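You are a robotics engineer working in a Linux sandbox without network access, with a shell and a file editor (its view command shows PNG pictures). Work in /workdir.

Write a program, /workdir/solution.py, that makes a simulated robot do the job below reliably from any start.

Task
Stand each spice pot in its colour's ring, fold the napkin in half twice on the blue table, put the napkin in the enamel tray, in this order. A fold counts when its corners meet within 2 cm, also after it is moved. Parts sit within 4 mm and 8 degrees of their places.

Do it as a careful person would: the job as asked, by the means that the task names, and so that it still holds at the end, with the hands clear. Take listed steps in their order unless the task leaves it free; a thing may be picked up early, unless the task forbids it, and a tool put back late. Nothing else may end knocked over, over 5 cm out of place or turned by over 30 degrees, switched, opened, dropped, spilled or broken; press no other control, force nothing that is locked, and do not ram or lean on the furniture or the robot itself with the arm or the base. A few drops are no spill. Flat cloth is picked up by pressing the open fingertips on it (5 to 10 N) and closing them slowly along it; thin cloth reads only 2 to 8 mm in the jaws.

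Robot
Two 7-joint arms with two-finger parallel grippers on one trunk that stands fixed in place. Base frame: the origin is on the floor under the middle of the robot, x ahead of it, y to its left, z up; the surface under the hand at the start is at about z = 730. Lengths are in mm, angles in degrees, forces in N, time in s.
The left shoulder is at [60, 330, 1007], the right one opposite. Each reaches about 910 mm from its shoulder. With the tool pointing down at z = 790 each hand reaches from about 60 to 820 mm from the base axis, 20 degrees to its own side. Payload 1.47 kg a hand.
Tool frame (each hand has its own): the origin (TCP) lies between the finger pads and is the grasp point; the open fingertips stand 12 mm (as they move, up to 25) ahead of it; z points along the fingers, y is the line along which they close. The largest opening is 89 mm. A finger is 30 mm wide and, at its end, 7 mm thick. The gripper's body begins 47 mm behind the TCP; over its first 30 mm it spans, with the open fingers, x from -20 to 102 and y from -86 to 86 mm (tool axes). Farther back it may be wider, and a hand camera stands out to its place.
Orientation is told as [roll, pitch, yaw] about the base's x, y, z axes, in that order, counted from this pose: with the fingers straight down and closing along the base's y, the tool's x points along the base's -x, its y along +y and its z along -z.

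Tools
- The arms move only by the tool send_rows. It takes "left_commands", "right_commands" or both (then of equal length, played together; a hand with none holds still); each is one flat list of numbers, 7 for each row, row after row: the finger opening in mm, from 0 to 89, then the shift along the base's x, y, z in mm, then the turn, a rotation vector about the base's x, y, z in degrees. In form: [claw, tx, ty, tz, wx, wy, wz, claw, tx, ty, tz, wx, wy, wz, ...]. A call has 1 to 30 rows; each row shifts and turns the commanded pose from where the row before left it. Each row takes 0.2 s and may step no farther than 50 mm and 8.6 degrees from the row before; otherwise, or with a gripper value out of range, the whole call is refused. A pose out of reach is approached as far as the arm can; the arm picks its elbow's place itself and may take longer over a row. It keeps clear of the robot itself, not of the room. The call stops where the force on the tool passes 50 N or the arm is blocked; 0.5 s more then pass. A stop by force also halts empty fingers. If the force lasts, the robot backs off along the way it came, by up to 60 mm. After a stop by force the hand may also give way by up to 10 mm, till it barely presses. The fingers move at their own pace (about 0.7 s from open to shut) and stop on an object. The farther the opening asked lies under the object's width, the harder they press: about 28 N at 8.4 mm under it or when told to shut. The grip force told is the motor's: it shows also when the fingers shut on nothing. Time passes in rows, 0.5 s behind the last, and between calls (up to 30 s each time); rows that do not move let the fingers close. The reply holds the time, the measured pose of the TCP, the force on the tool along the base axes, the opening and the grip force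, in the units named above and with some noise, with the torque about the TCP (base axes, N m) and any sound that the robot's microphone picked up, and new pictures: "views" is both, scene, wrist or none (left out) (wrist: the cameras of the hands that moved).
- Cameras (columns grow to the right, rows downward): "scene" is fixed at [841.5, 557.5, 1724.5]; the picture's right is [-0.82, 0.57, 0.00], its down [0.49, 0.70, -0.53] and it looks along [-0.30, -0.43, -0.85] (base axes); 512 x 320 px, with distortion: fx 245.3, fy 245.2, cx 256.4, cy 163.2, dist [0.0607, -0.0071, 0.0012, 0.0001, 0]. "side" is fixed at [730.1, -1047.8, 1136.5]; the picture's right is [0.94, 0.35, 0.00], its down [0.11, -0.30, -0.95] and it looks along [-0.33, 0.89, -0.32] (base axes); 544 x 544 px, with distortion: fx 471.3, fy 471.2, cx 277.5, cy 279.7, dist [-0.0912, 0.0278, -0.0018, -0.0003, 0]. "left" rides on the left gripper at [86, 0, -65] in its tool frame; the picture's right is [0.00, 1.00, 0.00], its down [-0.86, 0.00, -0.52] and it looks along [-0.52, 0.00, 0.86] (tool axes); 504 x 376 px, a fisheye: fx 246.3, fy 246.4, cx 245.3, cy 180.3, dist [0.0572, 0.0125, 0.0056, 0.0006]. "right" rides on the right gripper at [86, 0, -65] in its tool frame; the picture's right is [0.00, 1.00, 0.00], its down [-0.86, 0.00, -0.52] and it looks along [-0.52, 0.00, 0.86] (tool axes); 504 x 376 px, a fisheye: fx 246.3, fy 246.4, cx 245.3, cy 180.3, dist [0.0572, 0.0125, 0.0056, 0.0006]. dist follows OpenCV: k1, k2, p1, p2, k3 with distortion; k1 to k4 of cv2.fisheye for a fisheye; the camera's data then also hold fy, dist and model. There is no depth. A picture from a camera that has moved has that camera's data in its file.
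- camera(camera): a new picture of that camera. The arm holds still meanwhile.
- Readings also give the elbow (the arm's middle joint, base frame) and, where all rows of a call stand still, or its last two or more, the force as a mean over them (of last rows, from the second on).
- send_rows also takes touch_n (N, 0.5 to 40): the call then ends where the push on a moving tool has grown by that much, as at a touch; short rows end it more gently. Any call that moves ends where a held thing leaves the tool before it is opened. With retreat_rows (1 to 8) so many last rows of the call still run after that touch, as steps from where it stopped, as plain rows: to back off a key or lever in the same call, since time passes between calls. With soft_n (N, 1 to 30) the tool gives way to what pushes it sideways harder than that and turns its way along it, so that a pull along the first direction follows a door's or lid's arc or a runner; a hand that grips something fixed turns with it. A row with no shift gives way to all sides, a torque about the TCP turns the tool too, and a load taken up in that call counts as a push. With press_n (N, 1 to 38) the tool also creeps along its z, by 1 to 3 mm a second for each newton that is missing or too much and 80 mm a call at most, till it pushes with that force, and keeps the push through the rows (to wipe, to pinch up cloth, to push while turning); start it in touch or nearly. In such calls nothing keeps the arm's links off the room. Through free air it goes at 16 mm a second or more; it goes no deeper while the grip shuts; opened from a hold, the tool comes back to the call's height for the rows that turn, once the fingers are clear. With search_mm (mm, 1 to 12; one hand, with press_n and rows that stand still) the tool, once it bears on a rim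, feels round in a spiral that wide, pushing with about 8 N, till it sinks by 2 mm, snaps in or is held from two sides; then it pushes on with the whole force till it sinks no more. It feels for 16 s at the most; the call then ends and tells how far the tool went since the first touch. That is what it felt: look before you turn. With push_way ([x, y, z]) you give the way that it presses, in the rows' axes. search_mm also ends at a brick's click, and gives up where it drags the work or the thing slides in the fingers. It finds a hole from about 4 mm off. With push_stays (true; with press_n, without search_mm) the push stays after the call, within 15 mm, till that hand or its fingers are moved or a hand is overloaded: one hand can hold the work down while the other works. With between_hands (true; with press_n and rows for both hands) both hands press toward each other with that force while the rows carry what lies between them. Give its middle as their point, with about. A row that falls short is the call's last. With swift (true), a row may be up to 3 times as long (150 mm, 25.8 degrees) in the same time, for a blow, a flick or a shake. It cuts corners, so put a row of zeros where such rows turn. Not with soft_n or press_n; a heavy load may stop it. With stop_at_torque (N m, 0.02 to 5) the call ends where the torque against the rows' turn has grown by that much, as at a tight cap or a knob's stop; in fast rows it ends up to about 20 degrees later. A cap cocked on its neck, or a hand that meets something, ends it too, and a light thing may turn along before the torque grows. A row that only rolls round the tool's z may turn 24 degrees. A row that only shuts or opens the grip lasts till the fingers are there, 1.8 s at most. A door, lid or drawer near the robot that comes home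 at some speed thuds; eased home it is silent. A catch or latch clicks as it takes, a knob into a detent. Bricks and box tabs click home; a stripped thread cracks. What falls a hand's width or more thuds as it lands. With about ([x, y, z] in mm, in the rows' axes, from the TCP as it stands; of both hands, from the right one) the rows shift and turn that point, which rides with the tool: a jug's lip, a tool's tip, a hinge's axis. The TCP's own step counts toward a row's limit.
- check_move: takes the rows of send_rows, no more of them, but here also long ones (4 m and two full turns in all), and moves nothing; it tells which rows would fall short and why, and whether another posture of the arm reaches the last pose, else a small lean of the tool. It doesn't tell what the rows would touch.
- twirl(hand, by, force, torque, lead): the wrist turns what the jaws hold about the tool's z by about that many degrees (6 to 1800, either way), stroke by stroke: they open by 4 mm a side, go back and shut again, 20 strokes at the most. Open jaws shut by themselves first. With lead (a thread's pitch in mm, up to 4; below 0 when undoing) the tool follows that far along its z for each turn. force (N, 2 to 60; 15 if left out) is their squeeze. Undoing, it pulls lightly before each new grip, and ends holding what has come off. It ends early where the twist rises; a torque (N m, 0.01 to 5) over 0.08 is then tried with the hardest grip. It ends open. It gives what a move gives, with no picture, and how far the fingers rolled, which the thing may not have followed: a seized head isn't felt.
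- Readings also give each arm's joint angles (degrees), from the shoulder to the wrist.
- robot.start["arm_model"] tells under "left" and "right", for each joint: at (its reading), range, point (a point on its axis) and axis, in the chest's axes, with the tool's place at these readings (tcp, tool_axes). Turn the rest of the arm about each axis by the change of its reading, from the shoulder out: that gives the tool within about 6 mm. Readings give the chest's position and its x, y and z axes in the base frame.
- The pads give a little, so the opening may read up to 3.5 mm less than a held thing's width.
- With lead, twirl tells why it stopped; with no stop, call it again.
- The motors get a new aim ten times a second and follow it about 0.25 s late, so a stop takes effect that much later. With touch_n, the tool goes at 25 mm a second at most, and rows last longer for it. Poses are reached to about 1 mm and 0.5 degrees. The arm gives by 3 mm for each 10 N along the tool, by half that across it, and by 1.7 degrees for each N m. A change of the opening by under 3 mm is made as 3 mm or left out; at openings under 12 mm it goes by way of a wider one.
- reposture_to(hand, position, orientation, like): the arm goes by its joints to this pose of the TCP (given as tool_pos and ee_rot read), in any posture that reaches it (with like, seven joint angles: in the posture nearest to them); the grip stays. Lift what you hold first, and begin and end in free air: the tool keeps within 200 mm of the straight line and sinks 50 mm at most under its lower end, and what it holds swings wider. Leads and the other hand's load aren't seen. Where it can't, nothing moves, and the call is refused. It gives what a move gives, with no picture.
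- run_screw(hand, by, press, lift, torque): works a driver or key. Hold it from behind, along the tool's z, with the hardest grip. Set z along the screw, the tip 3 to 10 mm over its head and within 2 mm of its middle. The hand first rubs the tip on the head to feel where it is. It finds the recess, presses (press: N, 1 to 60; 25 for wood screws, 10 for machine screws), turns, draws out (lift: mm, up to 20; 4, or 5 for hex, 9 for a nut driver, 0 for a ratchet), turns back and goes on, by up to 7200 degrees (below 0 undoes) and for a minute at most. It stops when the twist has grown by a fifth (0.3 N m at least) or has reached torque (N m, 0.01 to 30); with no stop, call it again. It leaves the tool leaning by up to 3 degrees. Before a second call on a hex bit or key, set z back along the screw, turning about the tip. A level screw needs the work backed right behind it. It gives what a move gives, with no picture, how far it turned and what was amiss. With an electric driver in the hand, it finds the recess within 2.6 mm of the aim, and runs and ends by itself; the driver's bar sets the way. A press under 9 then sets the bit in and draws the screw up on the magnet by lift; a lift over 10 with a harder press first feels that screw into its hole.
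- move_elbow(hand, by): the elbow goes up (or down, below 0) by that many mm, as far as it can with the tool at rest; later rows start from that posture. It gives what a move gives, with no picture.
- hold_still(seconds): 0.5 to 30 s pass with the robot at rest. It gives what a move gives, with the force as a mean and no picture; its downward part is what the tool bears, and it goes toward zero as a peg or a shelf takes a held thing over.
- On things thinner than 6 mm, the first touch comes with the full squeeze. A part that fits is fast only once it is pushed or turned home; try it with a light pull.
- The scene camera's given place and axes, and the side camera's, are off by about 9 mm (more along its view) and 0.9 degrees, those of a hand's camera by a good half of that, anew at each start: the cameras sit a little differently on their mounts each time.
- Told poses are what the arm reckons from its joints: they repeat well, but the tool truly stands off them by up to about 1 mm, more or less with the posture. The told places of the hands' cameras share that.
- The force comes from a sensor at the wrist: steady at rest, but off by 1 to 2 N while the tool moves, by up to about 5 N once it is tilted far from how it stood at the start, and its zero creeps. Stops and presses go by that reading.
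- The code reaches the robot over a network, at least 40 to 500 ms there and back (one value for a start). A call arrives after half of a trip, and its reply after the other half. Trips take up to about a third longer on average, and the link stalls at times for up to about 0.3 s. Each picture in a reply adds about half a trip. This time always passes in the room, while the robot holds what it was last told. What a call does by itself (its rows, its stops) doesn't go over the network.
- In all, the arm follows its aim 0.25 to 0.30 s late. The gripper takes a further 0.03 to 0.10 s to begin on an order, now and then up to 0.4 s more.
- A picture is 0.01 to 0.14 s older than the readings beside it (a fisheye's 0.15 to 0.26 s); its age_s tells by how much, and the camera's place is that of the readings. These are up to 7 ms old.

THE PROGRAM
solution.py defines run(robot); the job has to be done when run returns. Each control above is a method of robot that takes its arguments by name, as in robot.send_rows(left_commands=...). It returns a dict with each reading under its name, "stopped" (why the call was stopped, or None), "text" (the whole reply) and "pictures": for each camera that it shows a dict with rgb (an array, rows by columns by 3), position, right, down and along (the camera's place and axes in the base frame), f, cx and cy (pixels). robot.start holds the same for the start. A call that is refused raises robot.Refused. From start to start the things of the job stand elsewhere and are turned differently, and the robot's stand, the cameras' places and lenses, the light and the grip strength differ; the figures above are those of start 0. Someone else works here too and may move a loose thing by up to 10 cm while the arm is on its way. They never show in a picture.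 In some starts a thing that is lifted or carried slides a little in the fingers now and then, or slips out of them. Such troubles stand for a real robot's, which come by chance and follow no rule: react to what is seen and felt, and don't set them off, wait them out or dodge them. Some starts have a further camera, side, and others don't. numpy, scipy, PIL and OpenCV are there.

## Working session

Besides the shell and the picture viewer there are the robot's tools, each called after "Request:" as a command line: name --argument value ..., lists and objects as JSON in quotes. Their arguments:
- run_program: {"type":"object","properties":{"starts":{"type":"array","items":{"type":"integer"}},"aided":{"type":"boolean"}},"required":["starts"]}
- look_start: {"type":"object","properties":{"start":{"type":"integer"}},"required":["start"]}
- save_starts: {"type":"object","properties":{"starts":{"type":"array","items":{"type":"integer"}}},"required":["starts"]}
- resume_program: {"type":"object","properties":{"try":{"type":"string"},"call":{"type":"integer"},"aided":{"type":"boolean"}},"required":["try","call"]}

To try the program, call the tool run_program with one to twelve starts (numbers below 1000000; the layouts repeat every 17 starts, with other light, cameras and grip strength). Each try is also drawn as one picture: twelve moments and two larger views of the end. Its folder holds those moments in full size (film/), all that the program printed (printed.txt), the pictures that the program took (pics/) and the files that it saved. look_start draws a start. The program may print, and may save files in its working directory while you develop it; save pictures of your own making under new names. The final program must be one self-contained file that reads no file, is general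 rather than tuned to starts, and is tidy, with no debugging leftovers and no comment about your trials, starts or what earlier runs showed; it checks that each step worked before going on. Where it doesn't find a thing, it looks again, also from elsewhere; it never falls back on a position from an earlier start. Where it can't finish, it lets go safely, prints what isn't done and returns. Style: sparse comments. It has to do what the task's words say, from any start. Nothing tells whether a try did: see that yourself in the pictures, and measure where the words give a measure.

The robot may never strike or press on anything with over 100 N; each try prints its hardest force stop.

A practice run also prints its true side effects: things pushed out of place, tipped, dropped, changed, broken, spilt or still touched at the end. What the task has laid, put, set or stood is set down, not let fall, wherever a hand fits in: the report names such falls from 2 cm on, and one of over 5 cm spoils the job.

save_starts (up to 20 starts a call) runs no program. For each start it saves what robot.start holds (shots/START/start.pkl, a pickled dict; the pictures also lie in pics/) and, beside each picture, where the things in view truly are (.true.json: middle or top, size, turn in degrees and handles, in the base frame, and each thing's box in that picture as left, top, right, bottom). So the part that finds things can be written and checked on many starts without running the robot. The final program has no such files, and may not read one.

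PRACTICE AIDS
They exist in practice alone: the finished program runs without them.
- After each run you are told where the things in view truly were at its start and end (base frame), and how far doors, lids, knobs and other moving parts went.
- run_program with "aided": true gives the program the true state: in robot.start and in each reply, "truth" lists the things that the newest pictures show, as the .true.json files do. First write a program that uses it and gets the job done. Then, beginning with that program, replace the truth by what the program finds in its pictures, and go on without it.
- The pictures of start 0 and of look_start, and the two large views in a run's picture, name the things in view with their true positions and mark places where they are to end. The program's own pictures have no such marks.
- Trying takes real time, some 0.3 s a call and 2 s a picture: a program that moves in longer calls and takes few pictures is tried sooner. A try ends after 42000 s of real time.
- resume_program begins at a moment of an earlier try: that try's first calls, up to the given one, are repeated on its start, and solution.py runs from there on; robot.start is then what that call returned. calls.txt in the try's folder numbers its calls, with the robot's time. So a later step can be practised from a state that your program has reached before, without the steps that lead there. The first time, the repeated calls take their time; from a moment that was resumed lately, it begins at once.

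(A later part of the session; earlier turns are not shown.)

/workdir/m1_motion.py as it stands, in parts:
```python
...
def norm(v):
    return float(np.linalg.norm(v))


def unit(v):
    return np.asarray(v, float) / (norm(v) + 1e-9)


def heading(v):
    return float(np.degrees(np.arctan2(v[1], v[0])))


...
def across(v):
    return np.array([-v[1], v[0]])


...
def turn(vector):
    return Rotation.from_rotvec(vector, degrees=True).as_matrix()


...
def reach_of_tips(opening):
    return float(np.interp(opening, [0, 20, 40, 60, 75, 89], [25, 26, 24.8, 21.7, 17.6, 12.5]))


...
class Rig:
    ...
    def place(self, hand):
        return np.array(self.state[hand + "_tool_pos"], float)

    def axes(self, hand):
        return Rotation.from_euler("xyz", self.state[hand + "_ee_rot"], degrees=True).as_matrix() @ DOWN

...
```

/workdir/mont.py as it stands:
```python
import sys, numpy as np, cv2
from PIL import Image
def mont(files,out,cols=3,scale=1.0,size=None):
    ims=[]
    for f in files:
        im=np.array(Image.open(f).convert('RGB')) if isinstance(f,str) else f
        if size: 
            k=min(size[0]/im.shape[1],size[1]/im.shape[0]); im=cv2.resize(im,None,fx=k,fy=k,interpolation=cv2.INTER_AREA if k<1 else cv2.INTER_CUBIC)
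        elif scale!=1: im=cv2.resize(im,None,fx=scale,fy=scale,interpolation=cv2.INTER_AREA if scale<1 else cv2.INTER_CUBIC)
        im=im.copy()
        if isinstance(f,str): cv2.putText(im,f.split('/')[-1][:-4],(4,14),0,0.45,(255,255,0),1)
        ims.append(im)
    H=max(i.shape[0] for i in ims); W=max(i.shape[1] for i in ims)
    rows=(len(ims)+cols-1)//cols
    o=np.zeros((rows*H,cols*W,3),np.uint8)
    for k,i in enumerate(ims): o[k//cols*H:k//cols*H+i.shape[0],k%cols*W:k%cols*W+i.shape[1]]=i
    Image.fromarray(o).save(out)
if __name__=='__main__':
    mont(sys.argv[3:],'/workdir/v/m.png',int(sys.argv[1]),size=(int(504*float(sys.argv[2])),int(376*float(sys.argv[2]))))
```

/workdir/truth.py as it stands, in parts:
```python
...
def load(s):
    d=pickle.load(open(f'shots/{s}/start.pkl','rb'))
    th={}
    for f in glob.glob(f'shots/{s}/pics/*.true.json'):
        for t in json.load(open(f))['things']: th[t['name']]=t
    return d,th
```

View /workdir/v/m.png

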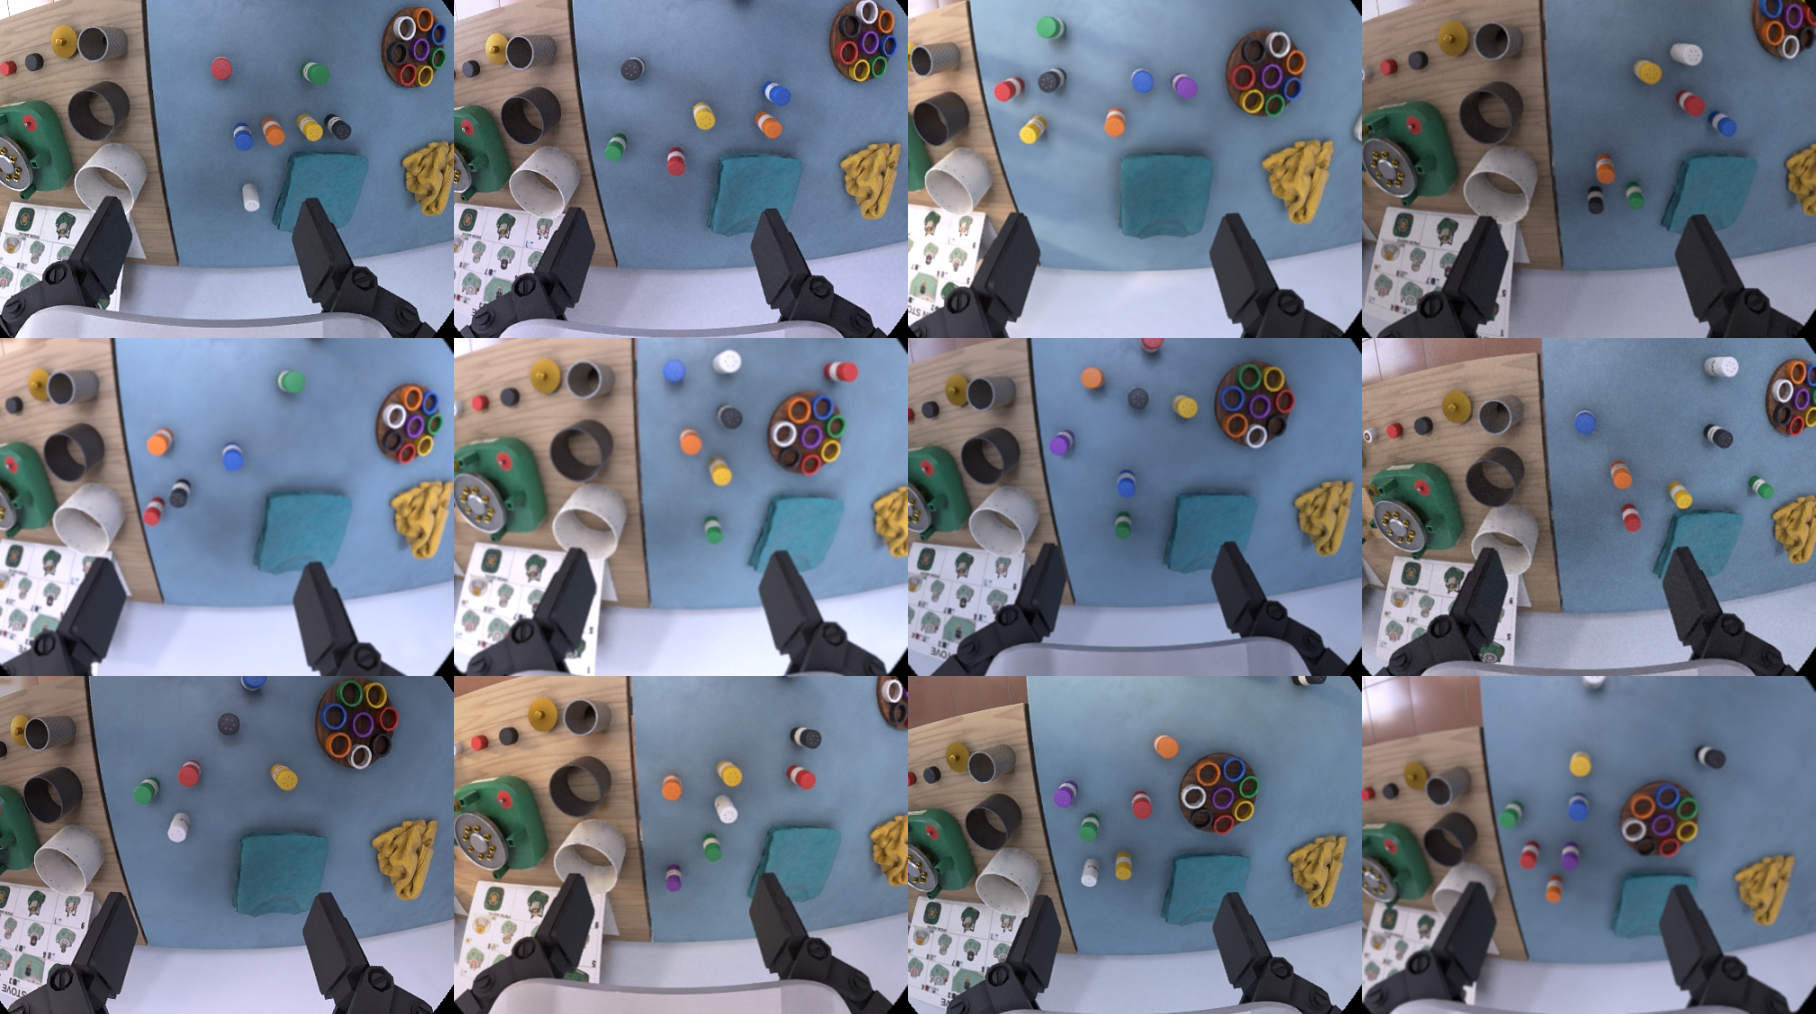

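View /workdir/v/x.png

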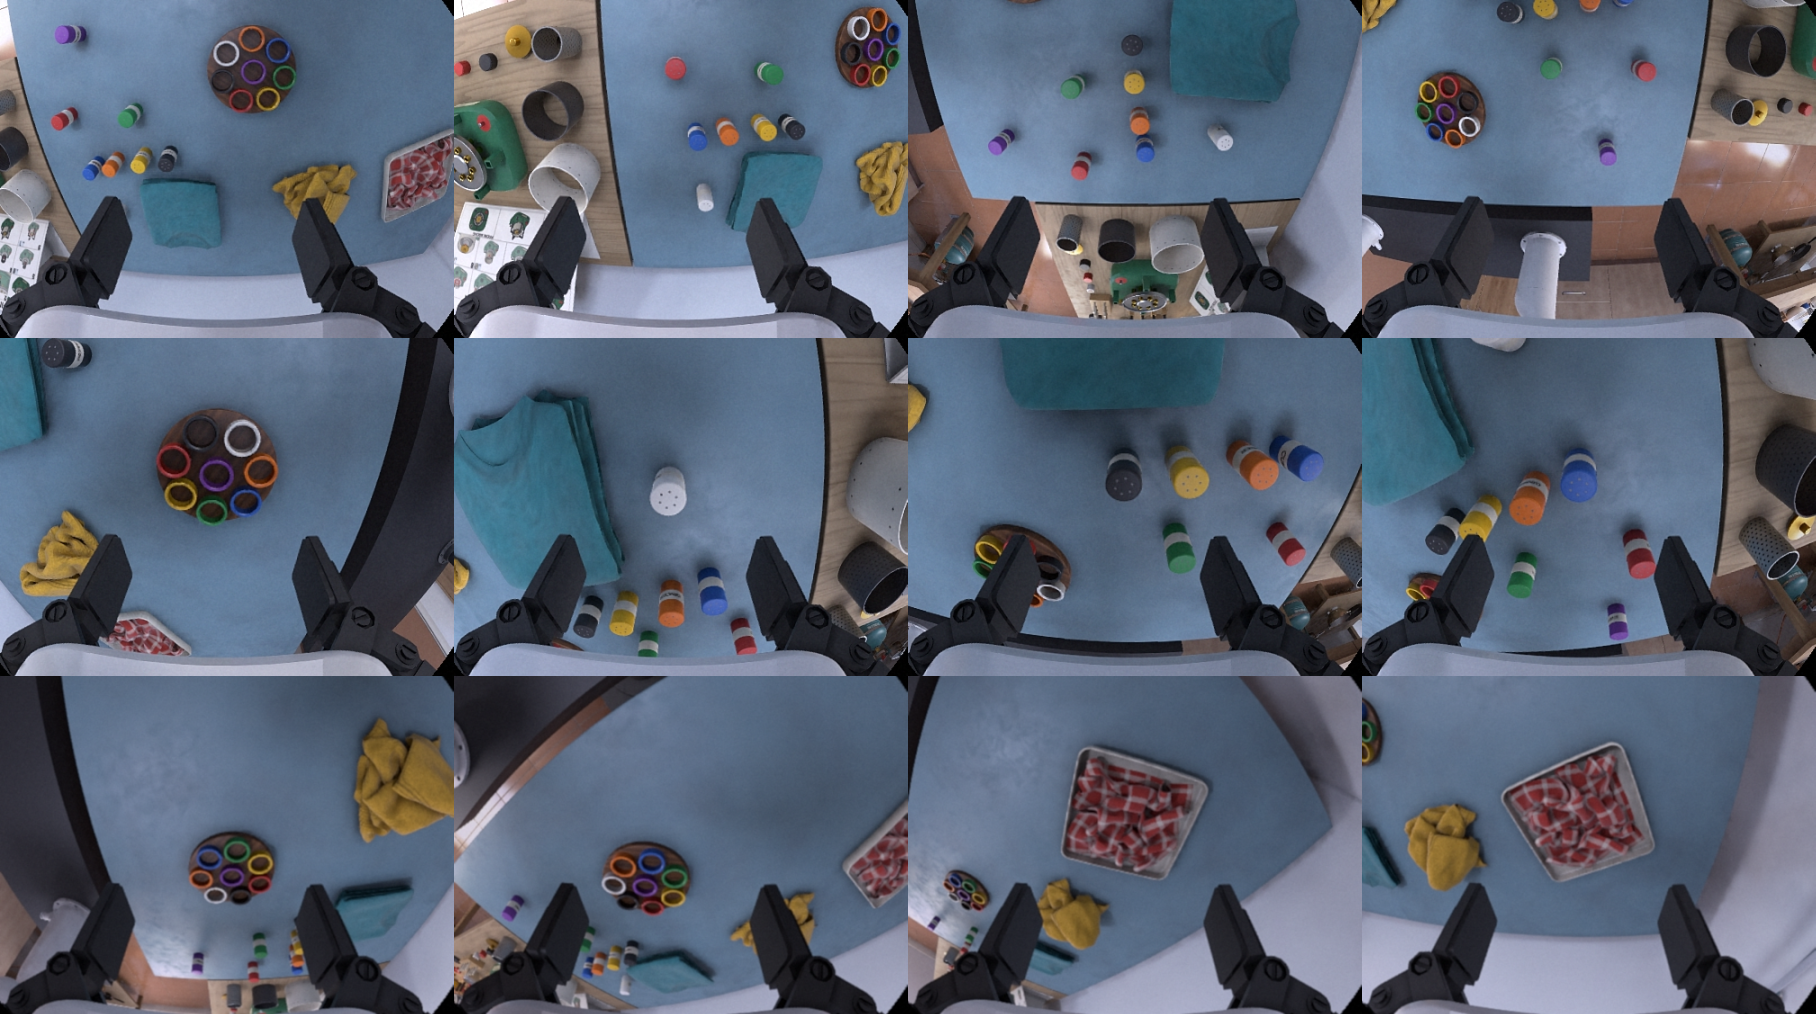

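```bash
cd /workdir && cat > m2_sight.py <<'E'
def circle(count):
    return way(np.arange(count) * 360 / count).T


def sample(image, pixels):
    """The image at these (column, row) places."""
    flat = np.float32(pixels).reshape(-1, 2)
    grid = np.resize(flat, (len(flat) // 1000 + 1, 1000, 2))
    values = cv2.remap(image, grid, None, cv2.INTER_LINEAR, borderMode=cv2.BORDER_REPLICATE)
    return values.reshape(-1, *image.shape[2:])[:len(flat)].reshape(pixels.shape[:-1] + image.shape[2:])


class View:
    """A hand camera's picture. `mount` corrects the camera's told place and axes."""

    def __init__(self, picture, mount, gap):
        self.picture, self.image = picture, picture["rgb"].astype(np.float32)
        self.focal, self.centre = np.array([picture["f"], picture["fy"]]), np.array([picture["cx"], picture["cy"]])
        self.angles = np.linspace(0, np.pi, 1000)
        self.radii = self.angles * np.polyval([*picture["dist"][::-1], 1], self.angles ** 2)
        self.told = np.array([picture[k] for k in ("right", "down", "along")], float).T
        self.aim(np.zeros(6))
        self.clear = self.unhidden(gap)
        self.aim(mount)

    def aim(self, mount):
        self.place, self.axes = self.picture["position"] + self.told @ mount[:3], self.told @ turn(mount[3:])

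    def unhidden(self, gap):
        """1 where the picture shows neither the gripper nor the lens's rim."""
        rows, columns = np.indices(self.image.shape[:2])
        clear = np.uint8((np.hypot(columns - self.centre[0], rows - self.centre[1]) < 1.17 * self.focal[0]) & (rows < 325))
        tool = self.told @ np.array([[0, 1, 0], [-0.857, 0, -0.515], [-0.515, 0, 0.857]])
        for side in (-1, 1):
            outline = [(gap / 2 - 4, reach_of_tips(gap) + 4), (gap / 2 + 13, reach_of_tips(gap) + 4), (gap / 2 - 8, -47),
                       (gap / 2 + 32, -25), (95, -47)]
            corners = np.array([[x - 86, side * y, z + 65] for x in (-20, 20) for y, z in outline])
            cv2.fillConvexPoly(clear, cv2.convexHull(np.int32(self.pixels(self.place + corners @ tool.T))), 0)
        clear[[0, -1]] = clear[:, [0, -1]] = 0
        return clear.astype(np.float32)

    def pixels(self, points):
        local = (points - self.place) @ self.axes
        aside = np.hypot(local[..., 0], local[..., 1]) + 1e-9
        radius = np.interp(np.arctan2(aside, local[..., 2]), self.angles, self.radii)
        return local[..., :2] * (radius / aside)[..., None] * self.focal + self.centre

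    def ground(self, pixels, z):
        """Where these pixels' rays meet the height z."""
        flat = (pixels - self.centre) / self.focal
        radius = np.hypot(flat[..., 0], flat[..., 1])[..., None] + 1e-9
        angle = np.interp(radius, self.radii, self.angles)
        rays = np.concatenate([flat * np.sin(angle) / radius, np.cos(angle)], -1) @ self.axes.T
        return self.place[:2] + rays[..., :2] * (z - self.place[2]) / np.minimum(rays[..., 2:], -0.05)

    def sees(self, points):
        return sample(self.clear, self.pixels(points)) > 0.99
E
cat > ds.py <<'E'
from spy import *
import pickle
from mont import mont
def shots(pat='runs/076*'):
    for r in sorted(glob.glob(pat)):
        out=[]
        for f in sorted(glob.glob(r+'/shot*.pkl')):
            d=pickle.load(open(f,'rb'))
            for h,p in d['pics'].items():
                if h in HANDS: out.append((h,p,d['truth']))
        yield r.split('/')[-1],out
POTN=['salt','pepper','chilli','turmeric','coriander','cumin','ginger','cloves']
E
python3 - <<'E'
from ds import *
import matplotlib
rows=[];ims=[]
for name,sh in shots():
    T=sh[-1][2]
    for k,(h,p,_) in enumerate(sh):
        v=View(p,np.zeros(6),88.5)
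        if k==1 : ims.append(np.uint8(v.image*(0.5+0.5*v.clear[...,None])))
        t=T['blue table']['top']; G=np.stack(np.meshgrid(np.arange(-400,400,20)+t[0],np.arange(-600,600,20)+t[1],[730.]),-1).reshape(-1,3)
        G=G[v.sees(G)&(np.linalg.norm(G[:,:2]-v.place[:2],axis=1)<350)]; ref=np.median(sample(v.image,v.pixels(G)),0)
        for j,n in enumerate(POTN):
            c=at(T[n+' pot']['centre'],786)
            if v.sees(c[None])[0] and norm(c[:2]-v.place[:2])<0.9*(v.place[2]-786):
                col=np.median(sample(v.image,v.pixels(c+np.c_[circle(12)*3,np.zeros(12)])),0); rows.append([j,*ref,*col])
R=np.array(rows); np.set_printoptions(precision=2)
print('ref',np.percentile(R[:,1:4],[0,10,50,90,100],axis=0))
L=np.log(R[:,1:4]+8); print('ref chroma',np.percentile(np.c_[L[:,0]-L[:,1],L[:,2]-L[:,1]],[0,50,100],axis=0))
for j,n in enumerate(POTN):
    r=R[R[:,0]==j]; L=np.log(r[:,4:]+8)-np.log(r[:,1:4]+8); F=np.c_[L[:,0]-L[:,1],L[:,2]-L[:,1],L.mean(1)]
    print(n,len(r),np.percentile(F,[3,50,97],axis=0).T.round(2).tolist())
mont(ims[:8],'v/m.png',4,scale=0.7)
E
```

```text
Traceback (most recent call last):
  File "<stdin>", line 2, in <module>
ModuleNotFoundError: No module named 'matplotlib'
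```

View /workdir/v/m.png

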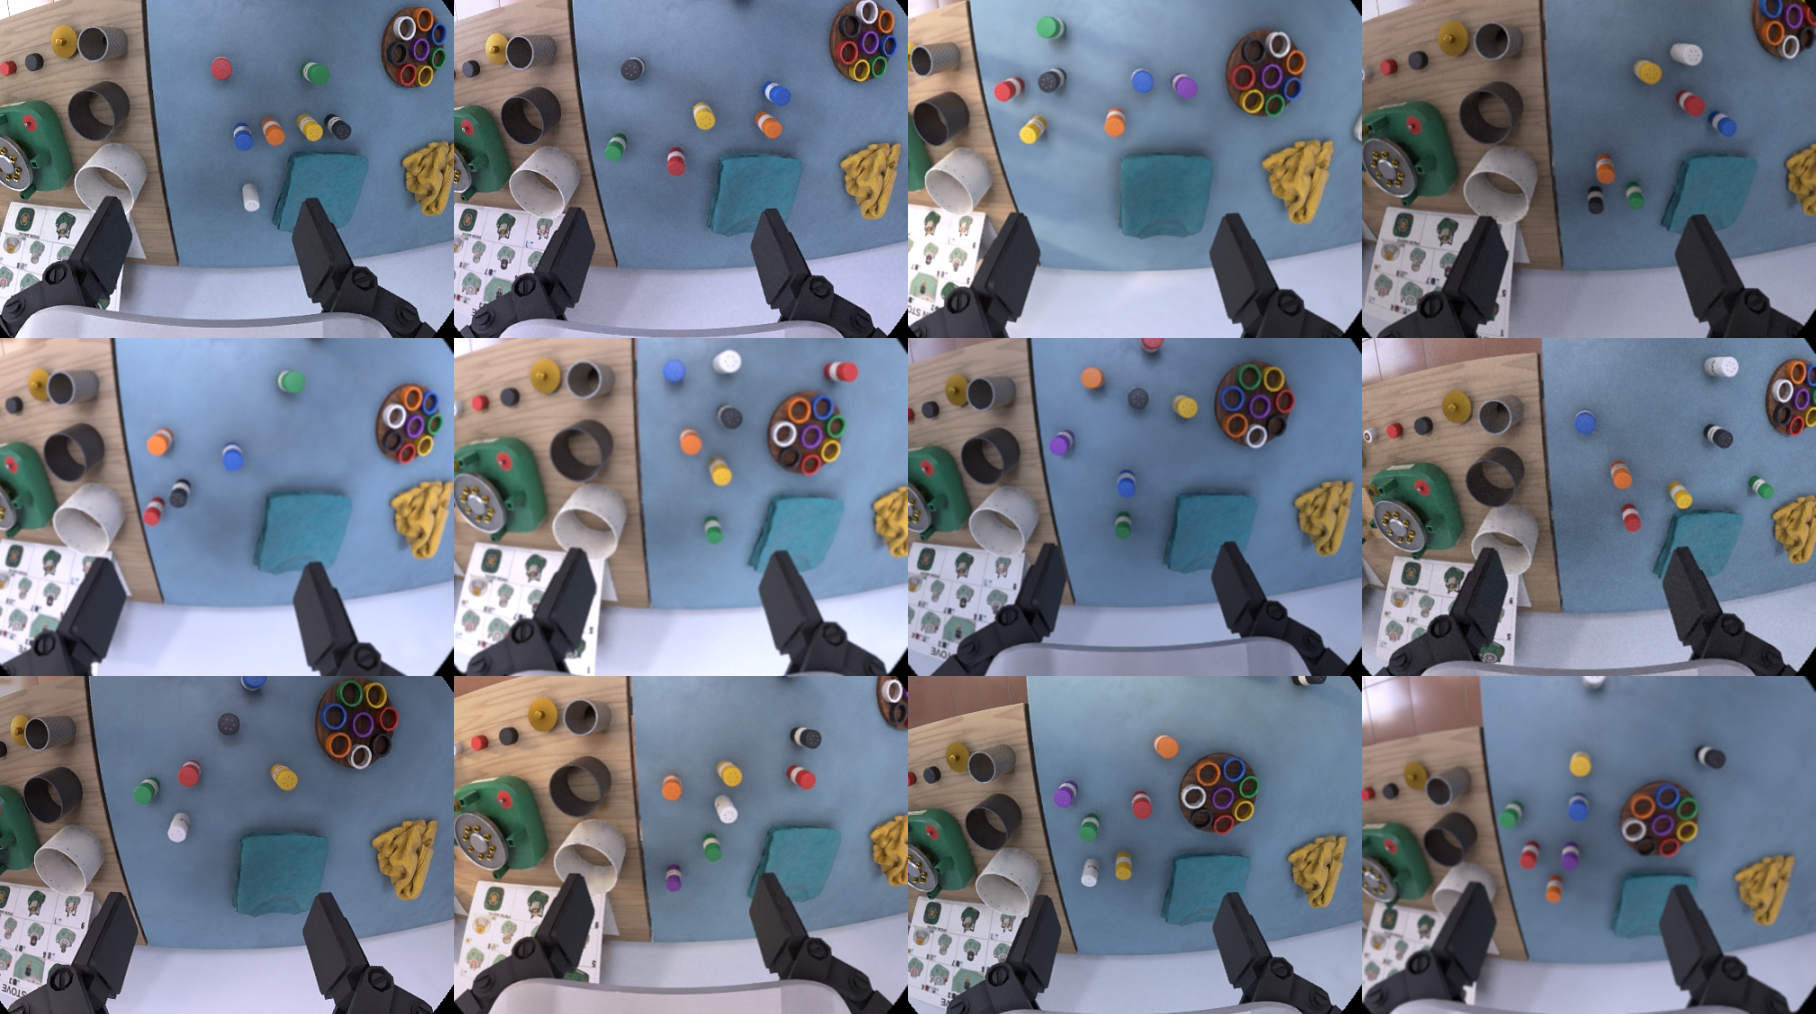

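```bash
cd /workdir && python3 - <<'E'
from ds import *
rows=[];ims=[]
for name,sh in shots():
    T=sh[-1][2]
    for k,(h,p,_) in enumerate(sh):
        v=View(p,np.zeros(6),88.5)
        if k==1 : ims.append(np.uint8(v.image*(0.5+0.5*v.clear[...,None])))
        t=T['blue table']['top']; G=np.stack(np.meshgrid(np.arange(-400,400,20)+t[0],np.arange(-600,600,20)+t[1],[730.]),-1).reshape(-1,3)
        G=G[v.sees(G)&(np.linalg.norm(G[:,:2]-v.place[:2],axis=1)<350)]; ref=np.median(sample(v.image,v.pixels(G)),0)
        for j,n in enumerate(POTN):
            c=at(T[n+' pot']['centre'],786)
            if v.sees(c[None])[0] and norm(c[:2]-v.place[:2])<0.9*(v.place[2]-786):
                col=np.median(sample(v.image,v.pixels(c+np.c_[circle(12)*3,np.zeros(12)])),0); rows.append([j,*ref,*col])
R=np.array(rows); np.set_printoptions(precision=2)
print('ref',np.percentile(R[:,1:4],[0,10,50,90,100],axis=0).tolist())
L=np.log(R[:,1:4]+8); print('ref chroma',np.percentile(np.c_[L[:,0]-L[:,1],L[:,2]-L[:,1]],[0,50,100],axis=0))
for j,n in enumerate(POTN):
    r=R[R[:,0]==j]; L=np.log(r[:,4:]+8)-np.log(r[:,1:4]+8); F=np.c_[L[:,0]-L[:,1],L[:,2]-L[:,1],L.mean(1)]
    print(n,len(r),np.percentile(F,[3,50,97],axis=0).T.round(2).tolist())
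mont(ims[:4],'v/m.png',4,scale=0.6)
E
```

```text
ref [[74.6259765625, 92.3916015625, 111.7578125], [85.359423828125, 106.02587890625, 129.9251953125], [103.310546875, 121.09765625, 145.615234375], [118.927734375, 139.21875, 171.49365234375009], [133.53125, 157.513671875, 191.640625]]
ref chroma [[-0.31  0.12]
 [-0.16  0.18]
 [-0.12  0.23]]
salt 39 [[0.15, 0.18, 0.25], [-0.19, -0.1, -0.07], [0.33, 0.53, 0.65]]
pepper 55 [[0.13, 0.16, 0.19], [-0.05, -0.02, 0.01], [-0.88, -0.56, -0.21]]
chilli 40 [[0.72, 1.05, 1.15], [-0.11, -0.09, -0.03], [-0.5, -0.19, 0.11]]
turmeric 50 [[0.3, 0.36, 0.4], [-1.17, -1.01, -0.73], [-0.13, 0.1, 0.31]]
coriander 30 [[-0.57, -0.48, -0.26], [-0.54, -0.5, -0.37], [-0.46, -0.19, 0.01]]
cumin 50 [[-0.32, -0.16, -0.04], [0.31, 0.39, 0.47], [-0.38, -0.09, 0.12]]
ginger 39 [[0.61, 0.71, 0.78], [-0.8, -0.66, -0.45], [-0.23, -0.01, 0.24]]
cloves 29 [[0.47, 0.6, 0.66], [0.41, 0.55, 0.64], [-0.22, 0.07, 0.22]]
```

View /workdir/v/m.png

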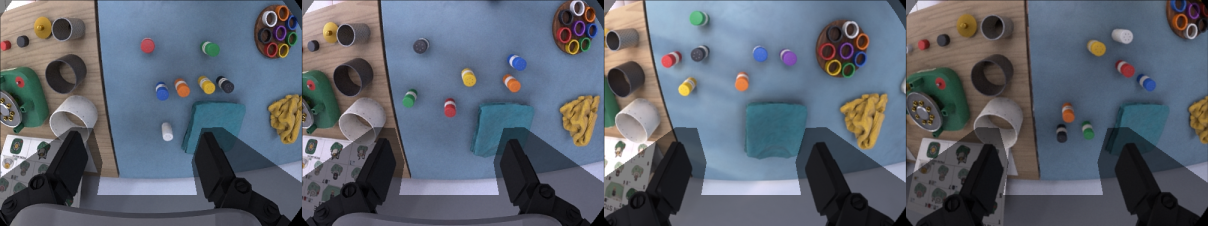

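```bash
cd /workdir && python3 - <<'E'
s=open('m2_sight.py').read()
s=s.replace('''        self.clear = self.unhidden(gap)
        self.aim(mount)
''','''        self.clear = self.unhidden(gap)
        self.aim(mount)
        light = np.log(cv2.GaussianBlur(self.image, (0, 0), 0.8) + 8)
        tint = np.dstack([light[..., 0] - light[..., 1], light[..., 2] - light[..., 1], light.mean(-1) / 2])
        blue = (self.clear > 0) & (abs(tint[..., 0] + 0.22) < 0.16) & (abs(tint[..., 1] - 0.18) < 0.12)
        self.tint = tint - np.median(tint[blue | ~blue.any()], 0)
''')
s='''# Tints are log(red / green), log(blue / green) and half the log of the brightness, all against the blue table's.
COLOURS = {"purple": (0.6, 0.55, 0), "white": (0.18, -0.1, 0.25), "black": (0.16, -0.02, -0.35),
           "red": (1.05, -0.09, -0.15), "yellow": (0.36, -1.0, 0), "green": (-0.48, -0.5, -0.15),
           "blue": (-0.2, 0.42, -0.1), "orange": (0.71, -0.66, -0.05)}
GROUNDS = {"table": (0, 0, 0), "shade": (0, 0, -0.17), "teal": (-0.45, -0.12, -0.1), "wood": (0.45, -0.22, -0.35)}
NAMES = [*COLOURS, *GROUNDS]


'''+s+'''
    def paint(self, colour):
        """1 where the picture is nearer to this colour than to any other."""
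        if self.names is None:
            tints = [*COLOURS.values(), *GROUNDS.values()]
            self.names = np.argmin([((self.tint - np.float32(t)) ** 2).sum(-1) for t in tints], 0)
        return (self.names == NAMES.index(colour)) * self.clear

    def snap(self, points, normals, reach=2.5):
        """The shift that lays these outline points on the picture's edges."""
        steps, shift = np.arange(-reach, reach + 0.1, 0.25), np.zeros(2)
        smooth = cv2.GaussianBlur(self.image, (0, 0), 0.7)
        for _ in range(2):
            lines = points[:, None] + shift + normals[:, None] * steps[:, None]
            slope = np.linalg.norm(sample(smooth, lines + 0.7 * normals[:, None]) - sample(smooth, lines - 0.7 * normals[:, None]), axis=-1)
            peak = np.maximum(slope - 0.6 * slope.max(1, keepdims=True), 1e-6)
            offset, weight = peak @ steps / peak.sum(1), np.minimum(slope.max(1) / 15, 1) * sample(self.clear, points)
            shift += least_squares(lambda s: np.r_[weight * (normals @ s - offset), 0.1 * s], [0, 0], loss="cauchy", f_scale=0.5).x
        return shift


def grid(reach, step):
    line = np.arange(-(reach // step), reach // step + 1) * step
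    return np.stack(np.meshgrid(line, line, indexing="ij"), -1)


def calibrate(sightings):
    """A camera's mount from (view, mark, height, pixel) sightings, and the marks' places."""
    marks = sorted({s[1] for s in sightings})
    views = {s[0] for s in sightings}
    height = {mark: z for _, mark, z, _ in sightings}
    first = {mark: view.ground(pixel, z) for view, mark, z, pixel in sightings}

    def misses(values):
        for view in views:
            view.aim(values[:6])
        places = dict(zip(marks, values[6:].reshape(-1, 2)))
        errors = [view.pixels(at(places[mark], z)) - pixel for view, mark, z, pixel in sightings]
        return np.r_[np.ravel(errors), values[:3] / 20, values[3:6] / 2]

    fit = least_squares(misses, np.r_[np.zeros(6), np.ravel([first[m] for m in marks])], loss="soft_l1", f_scale=0.5)
    return fit.x[:6], dict(zip(marks, fit.x[6:].reshape(-1, 2))), misses(fit.x)[:-6]
'''
s=s.replace("        self.aim(np.zeros(6))\n","        self.names = None\n        self.aim(np.zeros(6))\n")
open('m2_sight.py','w').write(s)
E
cat > m3_pots.py <<'E'
POT_RADIUS, POT_HEIGHT = 15, 56


def pot_outline(view, centre, axis):
    """Points on a pot's outline in the picture, and their outward normals."""
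    first = unit(np.cross(axis, [1, 2, 3]))
    rim = centre + POT_RADIUS * circle(36) @ [first, np.cross(axis, first)]
    ends = view.pixels(np.vstack([rim + axis * POT_HEIGHT / 2, rim - axis * POT_HEIGHT / 2]))
    hull = cv2.convexHull(np.float32(ends))[:, 0]
    hull = np.vstack([hull, hull[:1]])
    run = np.r_[0, np.cumsum(np.linalg.norm(np.diff(hull, axis=0), axis=1))]
    points = np.stack([np.interp(np.linspace(0, run[-1], 48, endpoint=False), run, hull[:, k]) for k in (0, 1)], 1)
    normals = (np.roll(points, -1, 0) - np.roll(points, 1, 0))[:, ::-1] * [1, -1]
    return points, normals / np.linalg.norm(normals, axis=1, keepdims=True)


def match_pot(view, colour, centre, axis, reach):
    """How well a pot of this colour and axis fits within `reach` of `centre`, and where."""
    scale = view.focal[0] / norm(centre - view.place)
    points, normals = pot_outline(view, centre, axis)
    shifts = grid(reach * scale, max(reach * scale / 10, 1)).reshape(-1, 1, 2)
    inner, outer = [points + shifts + side * normals * max(2.2, 2.5 * scale) for side in (-1, 1)]
    contrast = np.minimum(np.linalg.norm(sample(view.tint, inner) - sample(view.tint, outer), axis=-1) / 0.2, 1)
    own = view.paint(colour)
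    scores = (contrast * (0.25 + 0.75 * sample(own, inner)) * (1 - sample(own, outer)) * sample(view.clear, inner)).mean(1)
    moved = at(view.ground(view.pixels(centre) + shifts[scores.argmax(), 0], centre[2]), centre[2])
    return scores.max(), moved


def settle_pot(view, centre, axis):
    for _ in range(2):
        centre = at(view.ground(view.pixels(centre) + view.snap(*pot_outline(view, centre, axis)), centre[2]), centre[2])
    return centre


def pot_spots(view, colour, z):
    """Middles of the pot-sized patches of this colour."""
    places = view.place[:2] + grid(1.3 * (view.place[2] - z), 2)
    patch = sample(view.paint(colour), view.pixels(np.dstack([places, np.full(places.shape[:2], z)])))
    depth = 2 * ndi.distance_transform_edt(cv2.GaussianBlur(patch, (0, 0), 1) > 0.5)
    labels, count = ndi.label(depth > 4)
    peaks = ndi.maximum_position(depth, labels, range(1, count + 1))
    return [places[p] for p in sorted(peaks, key=lambda p: -depth[p]) if 6 < depth[p] < 22][:8]
E
cat > t7.py <<'E'
from ds import *
CN=dict(zip(POTN,['white','black','red','yellow','green','blue','orange','purple']))
allr=[]
for name,sh in shots():
    T=sh[-1][2]; S=[]; t0=time.time(); good=[]; bad=[]; miss=[]
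    for k,(h,p,_) in enumerate(sh):
        if h!='right': continue
        v=View(p,np.zeros(6),88.5)
        for n,c in CN.items():
            true=np.array(T[n+' pot']['centre']); found=False
            for s in pot_spots(v,c,786):
                sc,m=match_pot(v,c,at(s,758),UP,20); sc,m=match_pot(v,c,m,UP,6)
                if norm(m-true)<14:
                    if not found: good.append(sc); m=settle_pot(v,m,UP); S.append((v,n,758,v.pixels(m)))
                    found=True
                else: bad.append((round(sc,2),c,k,m[:2].astype(int).tolist()))
            if not found and v.sees(true+np.c_[circle(8)*25,np.zeros(8)]).all() and norm(true[:2]-v.place[:2])<v.place[2]-786: miss.append((k,c))
    t1=time.time(); mount,P,e=calibrate(S); E=np.array([P[n]-T[n+' pot']['centre'][:2] for n in P])
    np.set_printoptions(precision=2)
    print(name,len(S),'good',np.sort(good)[:3],'bad',sorted(bad)[-2:],'miss',miss,'\n    mount',mount,'px',np.percentile(abs(e),[50,95,100]),'err',E.mean(0),abs(E).max().round(1),f'{t1-t0:.1f}s {time.time()-t1:.1f}s')
E
python3 t7.py
```

```text
076_start102 44 good [0.55 0.56 0.56] bad [(np.float32(0.68), 'red', 0, [635, 212]), (np.float32(0.68), 'red', 0, [636, 212])] miss [] 
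    mount [ 5.51  6.49  1.68  0.18  0.08 -0.22] px [0.28 0.87 1.25] err [0.15 0.04] 1.1 3.1s 0.2s
076_start103 41 good [0.48 0.5  0.51] bad [(np.float32(0.58), 'red', 3, [457, -244]), (np.float32(0.58), 'yellow', 4, [476, -203])] miss [] 
    mount [-0.31  1.77 -1.58  0.5   0.3  -0.33] px [0.24 1.07 1.76] err [-0.39  0.21] 1.2 2.7s 0.1s
076_start104 42 good [0.37 0.45 0.51] bad [(np.float32(0.67), 'black', 2, [518, -296]), (np.float32(0.77), 'red', 2, [533, -743])] miss [] 
    mount [2.14 0.41 9.69 0.34 0.08 0.05] px [0.18 0.85 3.16] err [-0.68 -0.07] 1.6 2.8s 0.1s
076_start105 36 good [0.47 0.6  0.6 ] bad [(np.float32(0.56), 'orange', 3, [428, -237]), (np.float32(0.58), 'white', 0, [523, -705])] miss [] 
    mount [-3.87 -1.14  8.27  0.28 -0.52  0.27] px [0.14 0.39 0.57] err [-0.81 -0.09] 1.5 2.6s 0.1s
076_start106 36 good [0.5  0.53 0.62] bad [(np.float32(0.58), 'orange', 3, [476, -210]), (np.float32(0.79), 'purple', 5, [274, -601])] miss [] 
    mount [ 6.47 -6.    9.55 -0.55 -0.49 -0.49] px [0.23 0.61 2.41] err [0.16 0.63] 0.9 2.7s 0.2s
076_start107 46 good [0.51 0.52 0.57] bad [(np.float32(0.71), 'yellow', 0, [564, -255]), (np.float32(0.74), 'orange', 0, [499, -337])] miss [] 
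    mount [-2.06  0.25  3.72  0.23 -0.13 -0.73] px [0.2  0.66 3.36] err [0.03 0.1 ] 0.9 3.0s 0.2s
076_start108 38 good [0.34 0.41 0.47] bad [(np.float32(0.73), 'black', 2, [497, -329]), (np.float32(0.74), 'black', 2, [497, -327])] miss [(3, 'black'), (6, 'black')] 
    mount [ -6.63   0.31 -12.44   0.07   0.17   0.03] px [0.58 2.33 4.36] err [ 0.97 -0.36] 2.2 2.5s 0.1s
076_start109 39 good [0.38 0.45 0.47] bad [(np.float32(0.57), 'green', 3, [448, -96]), (np.float32(0.58), 'green', 3, [449, -96])] miss [] 
    mount [-1.37  0.1  -1.17 -0.15 -0.03  0.22] px [0.28 1.16 4.15] err [-0.9   0.38] 1.6 3.0s 0.1s
076_start110 37 good [0.44 0.62 0.62] bad [(np.float32(0.73), 'white', 2, [650, -624]), (np.float32(0.75), 'white', 0, [659, -626])] miss [(2, 'white'), (3, 'black')] 
    mount [-1.57 -0.98  6.75  0.68  0.3  -0.15] px [0.27 1.09 2.55] err [-0.32  0.24] 1.0 2.8s 0.1s
076_start111 37 good [0.46 0.55 0.58] bad [(np.float32(0.59), 'green', 3, [353, -71]), (np.float32(0.6), 'green', 3, [354, -72])] miss [] 
    mount [ 2.19  5.06 -3.18 -0.25 -0.06  0.24] px [0.3  1.41 3.34] err [-0.18 -0.45] 1.4 2.6s 0.1s
076_start113 36 good [0.41 0.41 0.43] bad [(np.float32(0.61), 'red', 0, [515, 212]), (np.float32(0.72), 'black', 2, [550, -365])] miss [(0, 'black')] 
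    mount [-4.36 -4.92 -4.07  0.22  0.19  0.5 ] px [0.21 1.07 1.57] err [-0.2  -0.55] 1.0 2.9s 0.2s
076_start117 38 good [0.42 0.44 0.47] bad [(np.float32(0.61), 'orange', 1, [614, -433]), (np.float32(0.62), 'orange', 1, [613, -435])] miss [] 
    mount [ 2.93  2.8   3.52  0.7  -0.04 -0.62] px [0.29 0.85 1.39] err [ 0.24 -0.74] 2.5 2.6s 0.1s
```

```bash
cd /workdir && cat > t8.py <<'E'
from ds import *
CN=dict(zip(POTN,['white','black','red','yellow','green','blue','orange','purple']))
def cal(sh):
    T=sh[-1][2]; S=[]; V={}
    for k,(h,p,_) in enumerate(sh):
        if h!='right': continue
        v=V[k]=View(p,np.zeros(6),88.5)
        for n,c in CN.items():
            true=np.array(T[n+' pot']['centre'])
            if v.sees(true+np.c_[circle(8)*25,np.zeros(8)]).all() and norm(true[:2]-v.place[:2])<1.3*(v.place[2]-786):
                sc,m=match_pot(v,c,true,UP,20); sc,m=match_pot(v,c,m,UP,6)
                if sc>.35: m=settle_pot(v,m,UP); S.append((v,n,758,v.pixels(m)))
    mount,P,e=calibrate(S); return mount,P,V,T
def zoom(v,c,r,Z,pts=()):
    M=np.array([[Z,0,r*Z-c[0]*Z],[0,Z,r*Z-c[1]*Z]],float); im=cv2.warpAffine(v.picture['rgb'],M,(int(2*r*Z),)*2,flags=cv2.INTER_CUBIC)
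    for q in pts: cv2.circle(im,tuple(np.int32((q@M[:,:2].T+M[:,2])*16)),16,(255,255,0),-1,cv2.LINE_AA,4)
    return im
if __name__=='__main__':
  ims=[]
  for name,sh in shots():
    if name[-3:] not in('102','108','110'): continue
    mount,P,V,T=cal(sh); print(name,mount)
    for k,n in((5,'salt'),(6,'pepper'),(7,'cumin')):
        m=at(P[n],758); ims.append(zoom(V[k],V[k].pixels(m),45,4,pot_outline(V[k],m,UP)[0]))
    ims.append(zoom(V[4],V[4].pixels(np.array(T['spice stand']['centre'])),80,2.25))
  mont(ims,'v/m.png',4)
E
python3 t8.py
```

```text
076_start102 [ 4.3  6.3  0.7  0.1  0.3 -0.3]
076_start108 [ -8.3   1.  -13.2   0.1   0.4   0.1]
076_start110 [-1.2 -1.   6.2  0.7  0.3 -0.2]
```

View /workdir/v/m.png

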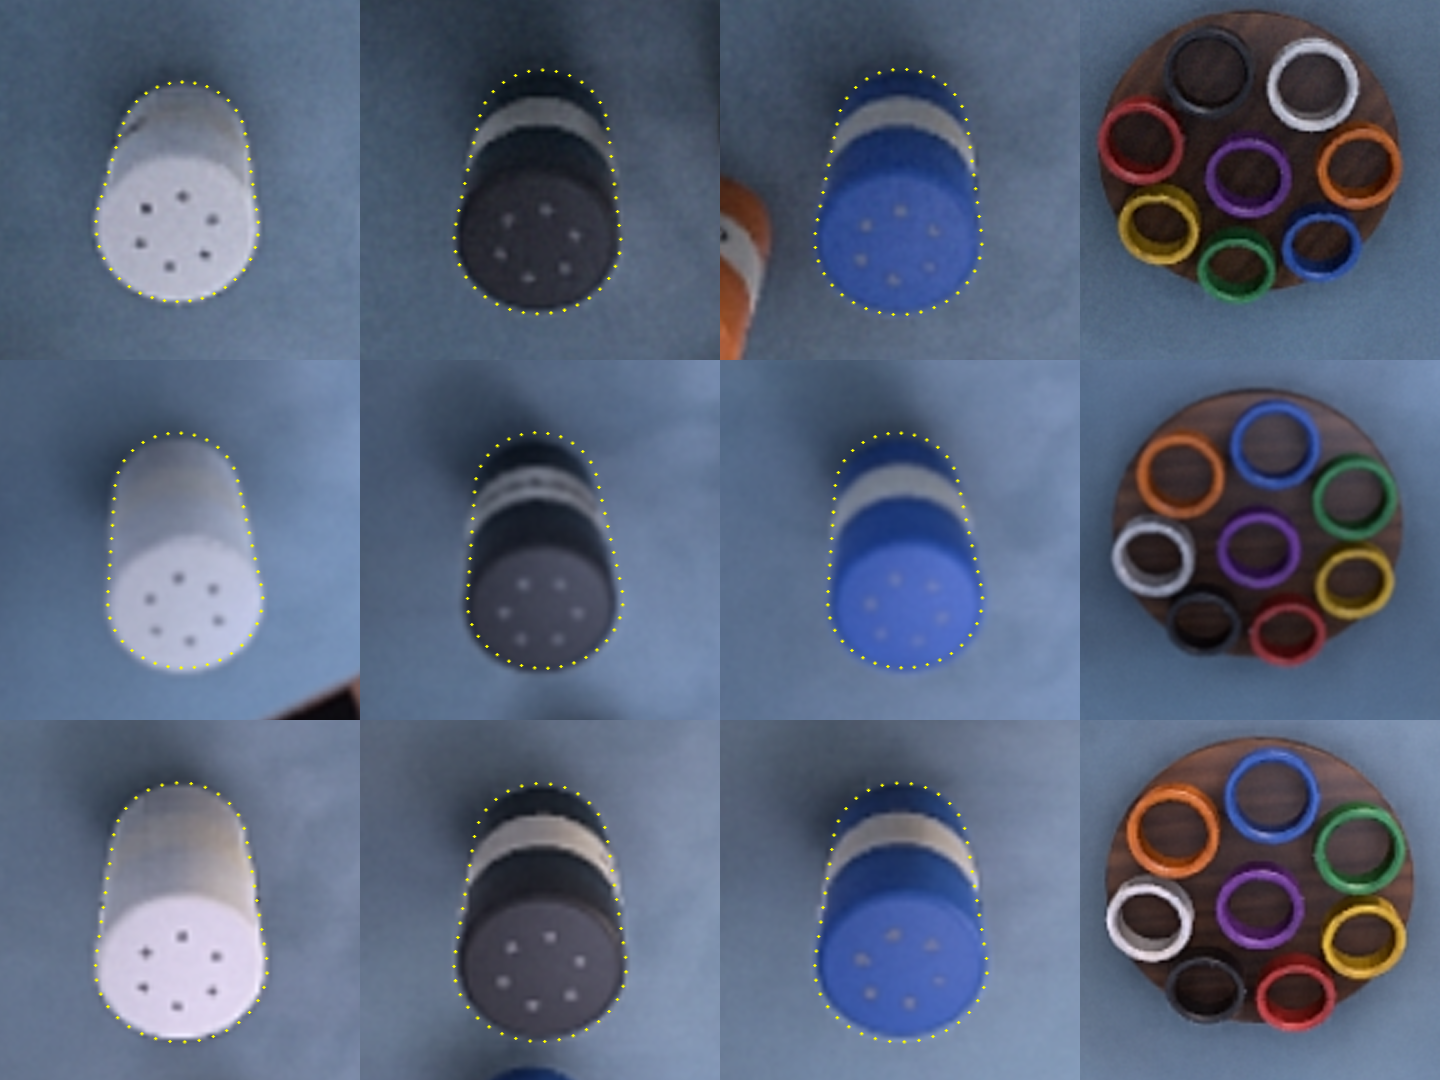

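```bash
cd /workdir && python3 - <<'E'
from t8 import *
acc={756:[],740:[],742:[]}
for name,sh in shots():
    mount,P,V,T=cal(sh); st=T['spice stand']; v=V[4]; u=way(st['yaw']); G=grid(90,0.4); W=st['centre'][:2]+G[...,:1]*u+G[...,1:]*across(u)
    for z in acc: acc[z].append(sample(v.image,v.pixels(np.dstack([W,np.full(W.shape[:2],z)]))))
A={z:np.mean(a,0) for z,a in acc.items()}
mont([np.uint8(np.clip(a*1.3,0,255)) for a in A.values()],'v/m.png',3)
im=A[756]; 
for k in range(8):
  best=None
  for a0 in [0]:
    c0=52*way(k*360/7) if k<7 else np.zeros(2)
    sh=grid(8,0.2).reshape(-1,1,2); f=lambda r:sample(im,((c0+sh+r*circle(48))[...,::-1]+90)/0.4).max(-1).mean(1)
    s=f(19)-(f(15)+f(23))/2; c=c0+sh[s.argmax(),0]
    prof=[sample(im,((c+r*circle(48))[...,::-1]+90)/0.4).max(-1).mean() for r in np.arange(14,24,1)]
    print(k,c,round(norm(c),1),round(heading(c),1),np.round(prof).astype(int))
print([int(sample(A[740],((r*circle(48))[...,::-1]+90)/0.4)[...,2].mean()) for r in range(72,83)])
E
```

```text
0 [53.4 -0.4] 53.4 -0.4 [ 81  97 127 158 176 177 159 128  99  83]
1 [40.2 33.1] 52.1 39.4 [52 56 60 65 68 70 71 70 69 69]
2 [-12.8  52.1] 53.6 103.8 [ 73  84 100 115 123 122 113  99  86  78]
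3 [-49.5  22.6] 54.4 155.5 [ 89 103 123 143 153 151 137 114  96  87]
4 [-49.5 -24.4] 55.1 -153.8 [ 58  68  82  95 104 105  98  86  78  76]
5 [-12.8 -53.7] 55.2 -103.4 [ 73  87 107 126 137 137 127 110  95  85]
6 [ 32.8 -43.1] 54.1 -52.7 [ 84  98 121 145 159 159 143 120  99  86]
7 [-0.8 -0.8] 1.1 -135.0 [ 59  71  89 107 116 115 102  81  63  55]
[63, 64, 64, 66, 70, 77, 85, 93, 99, 104, 108]
```

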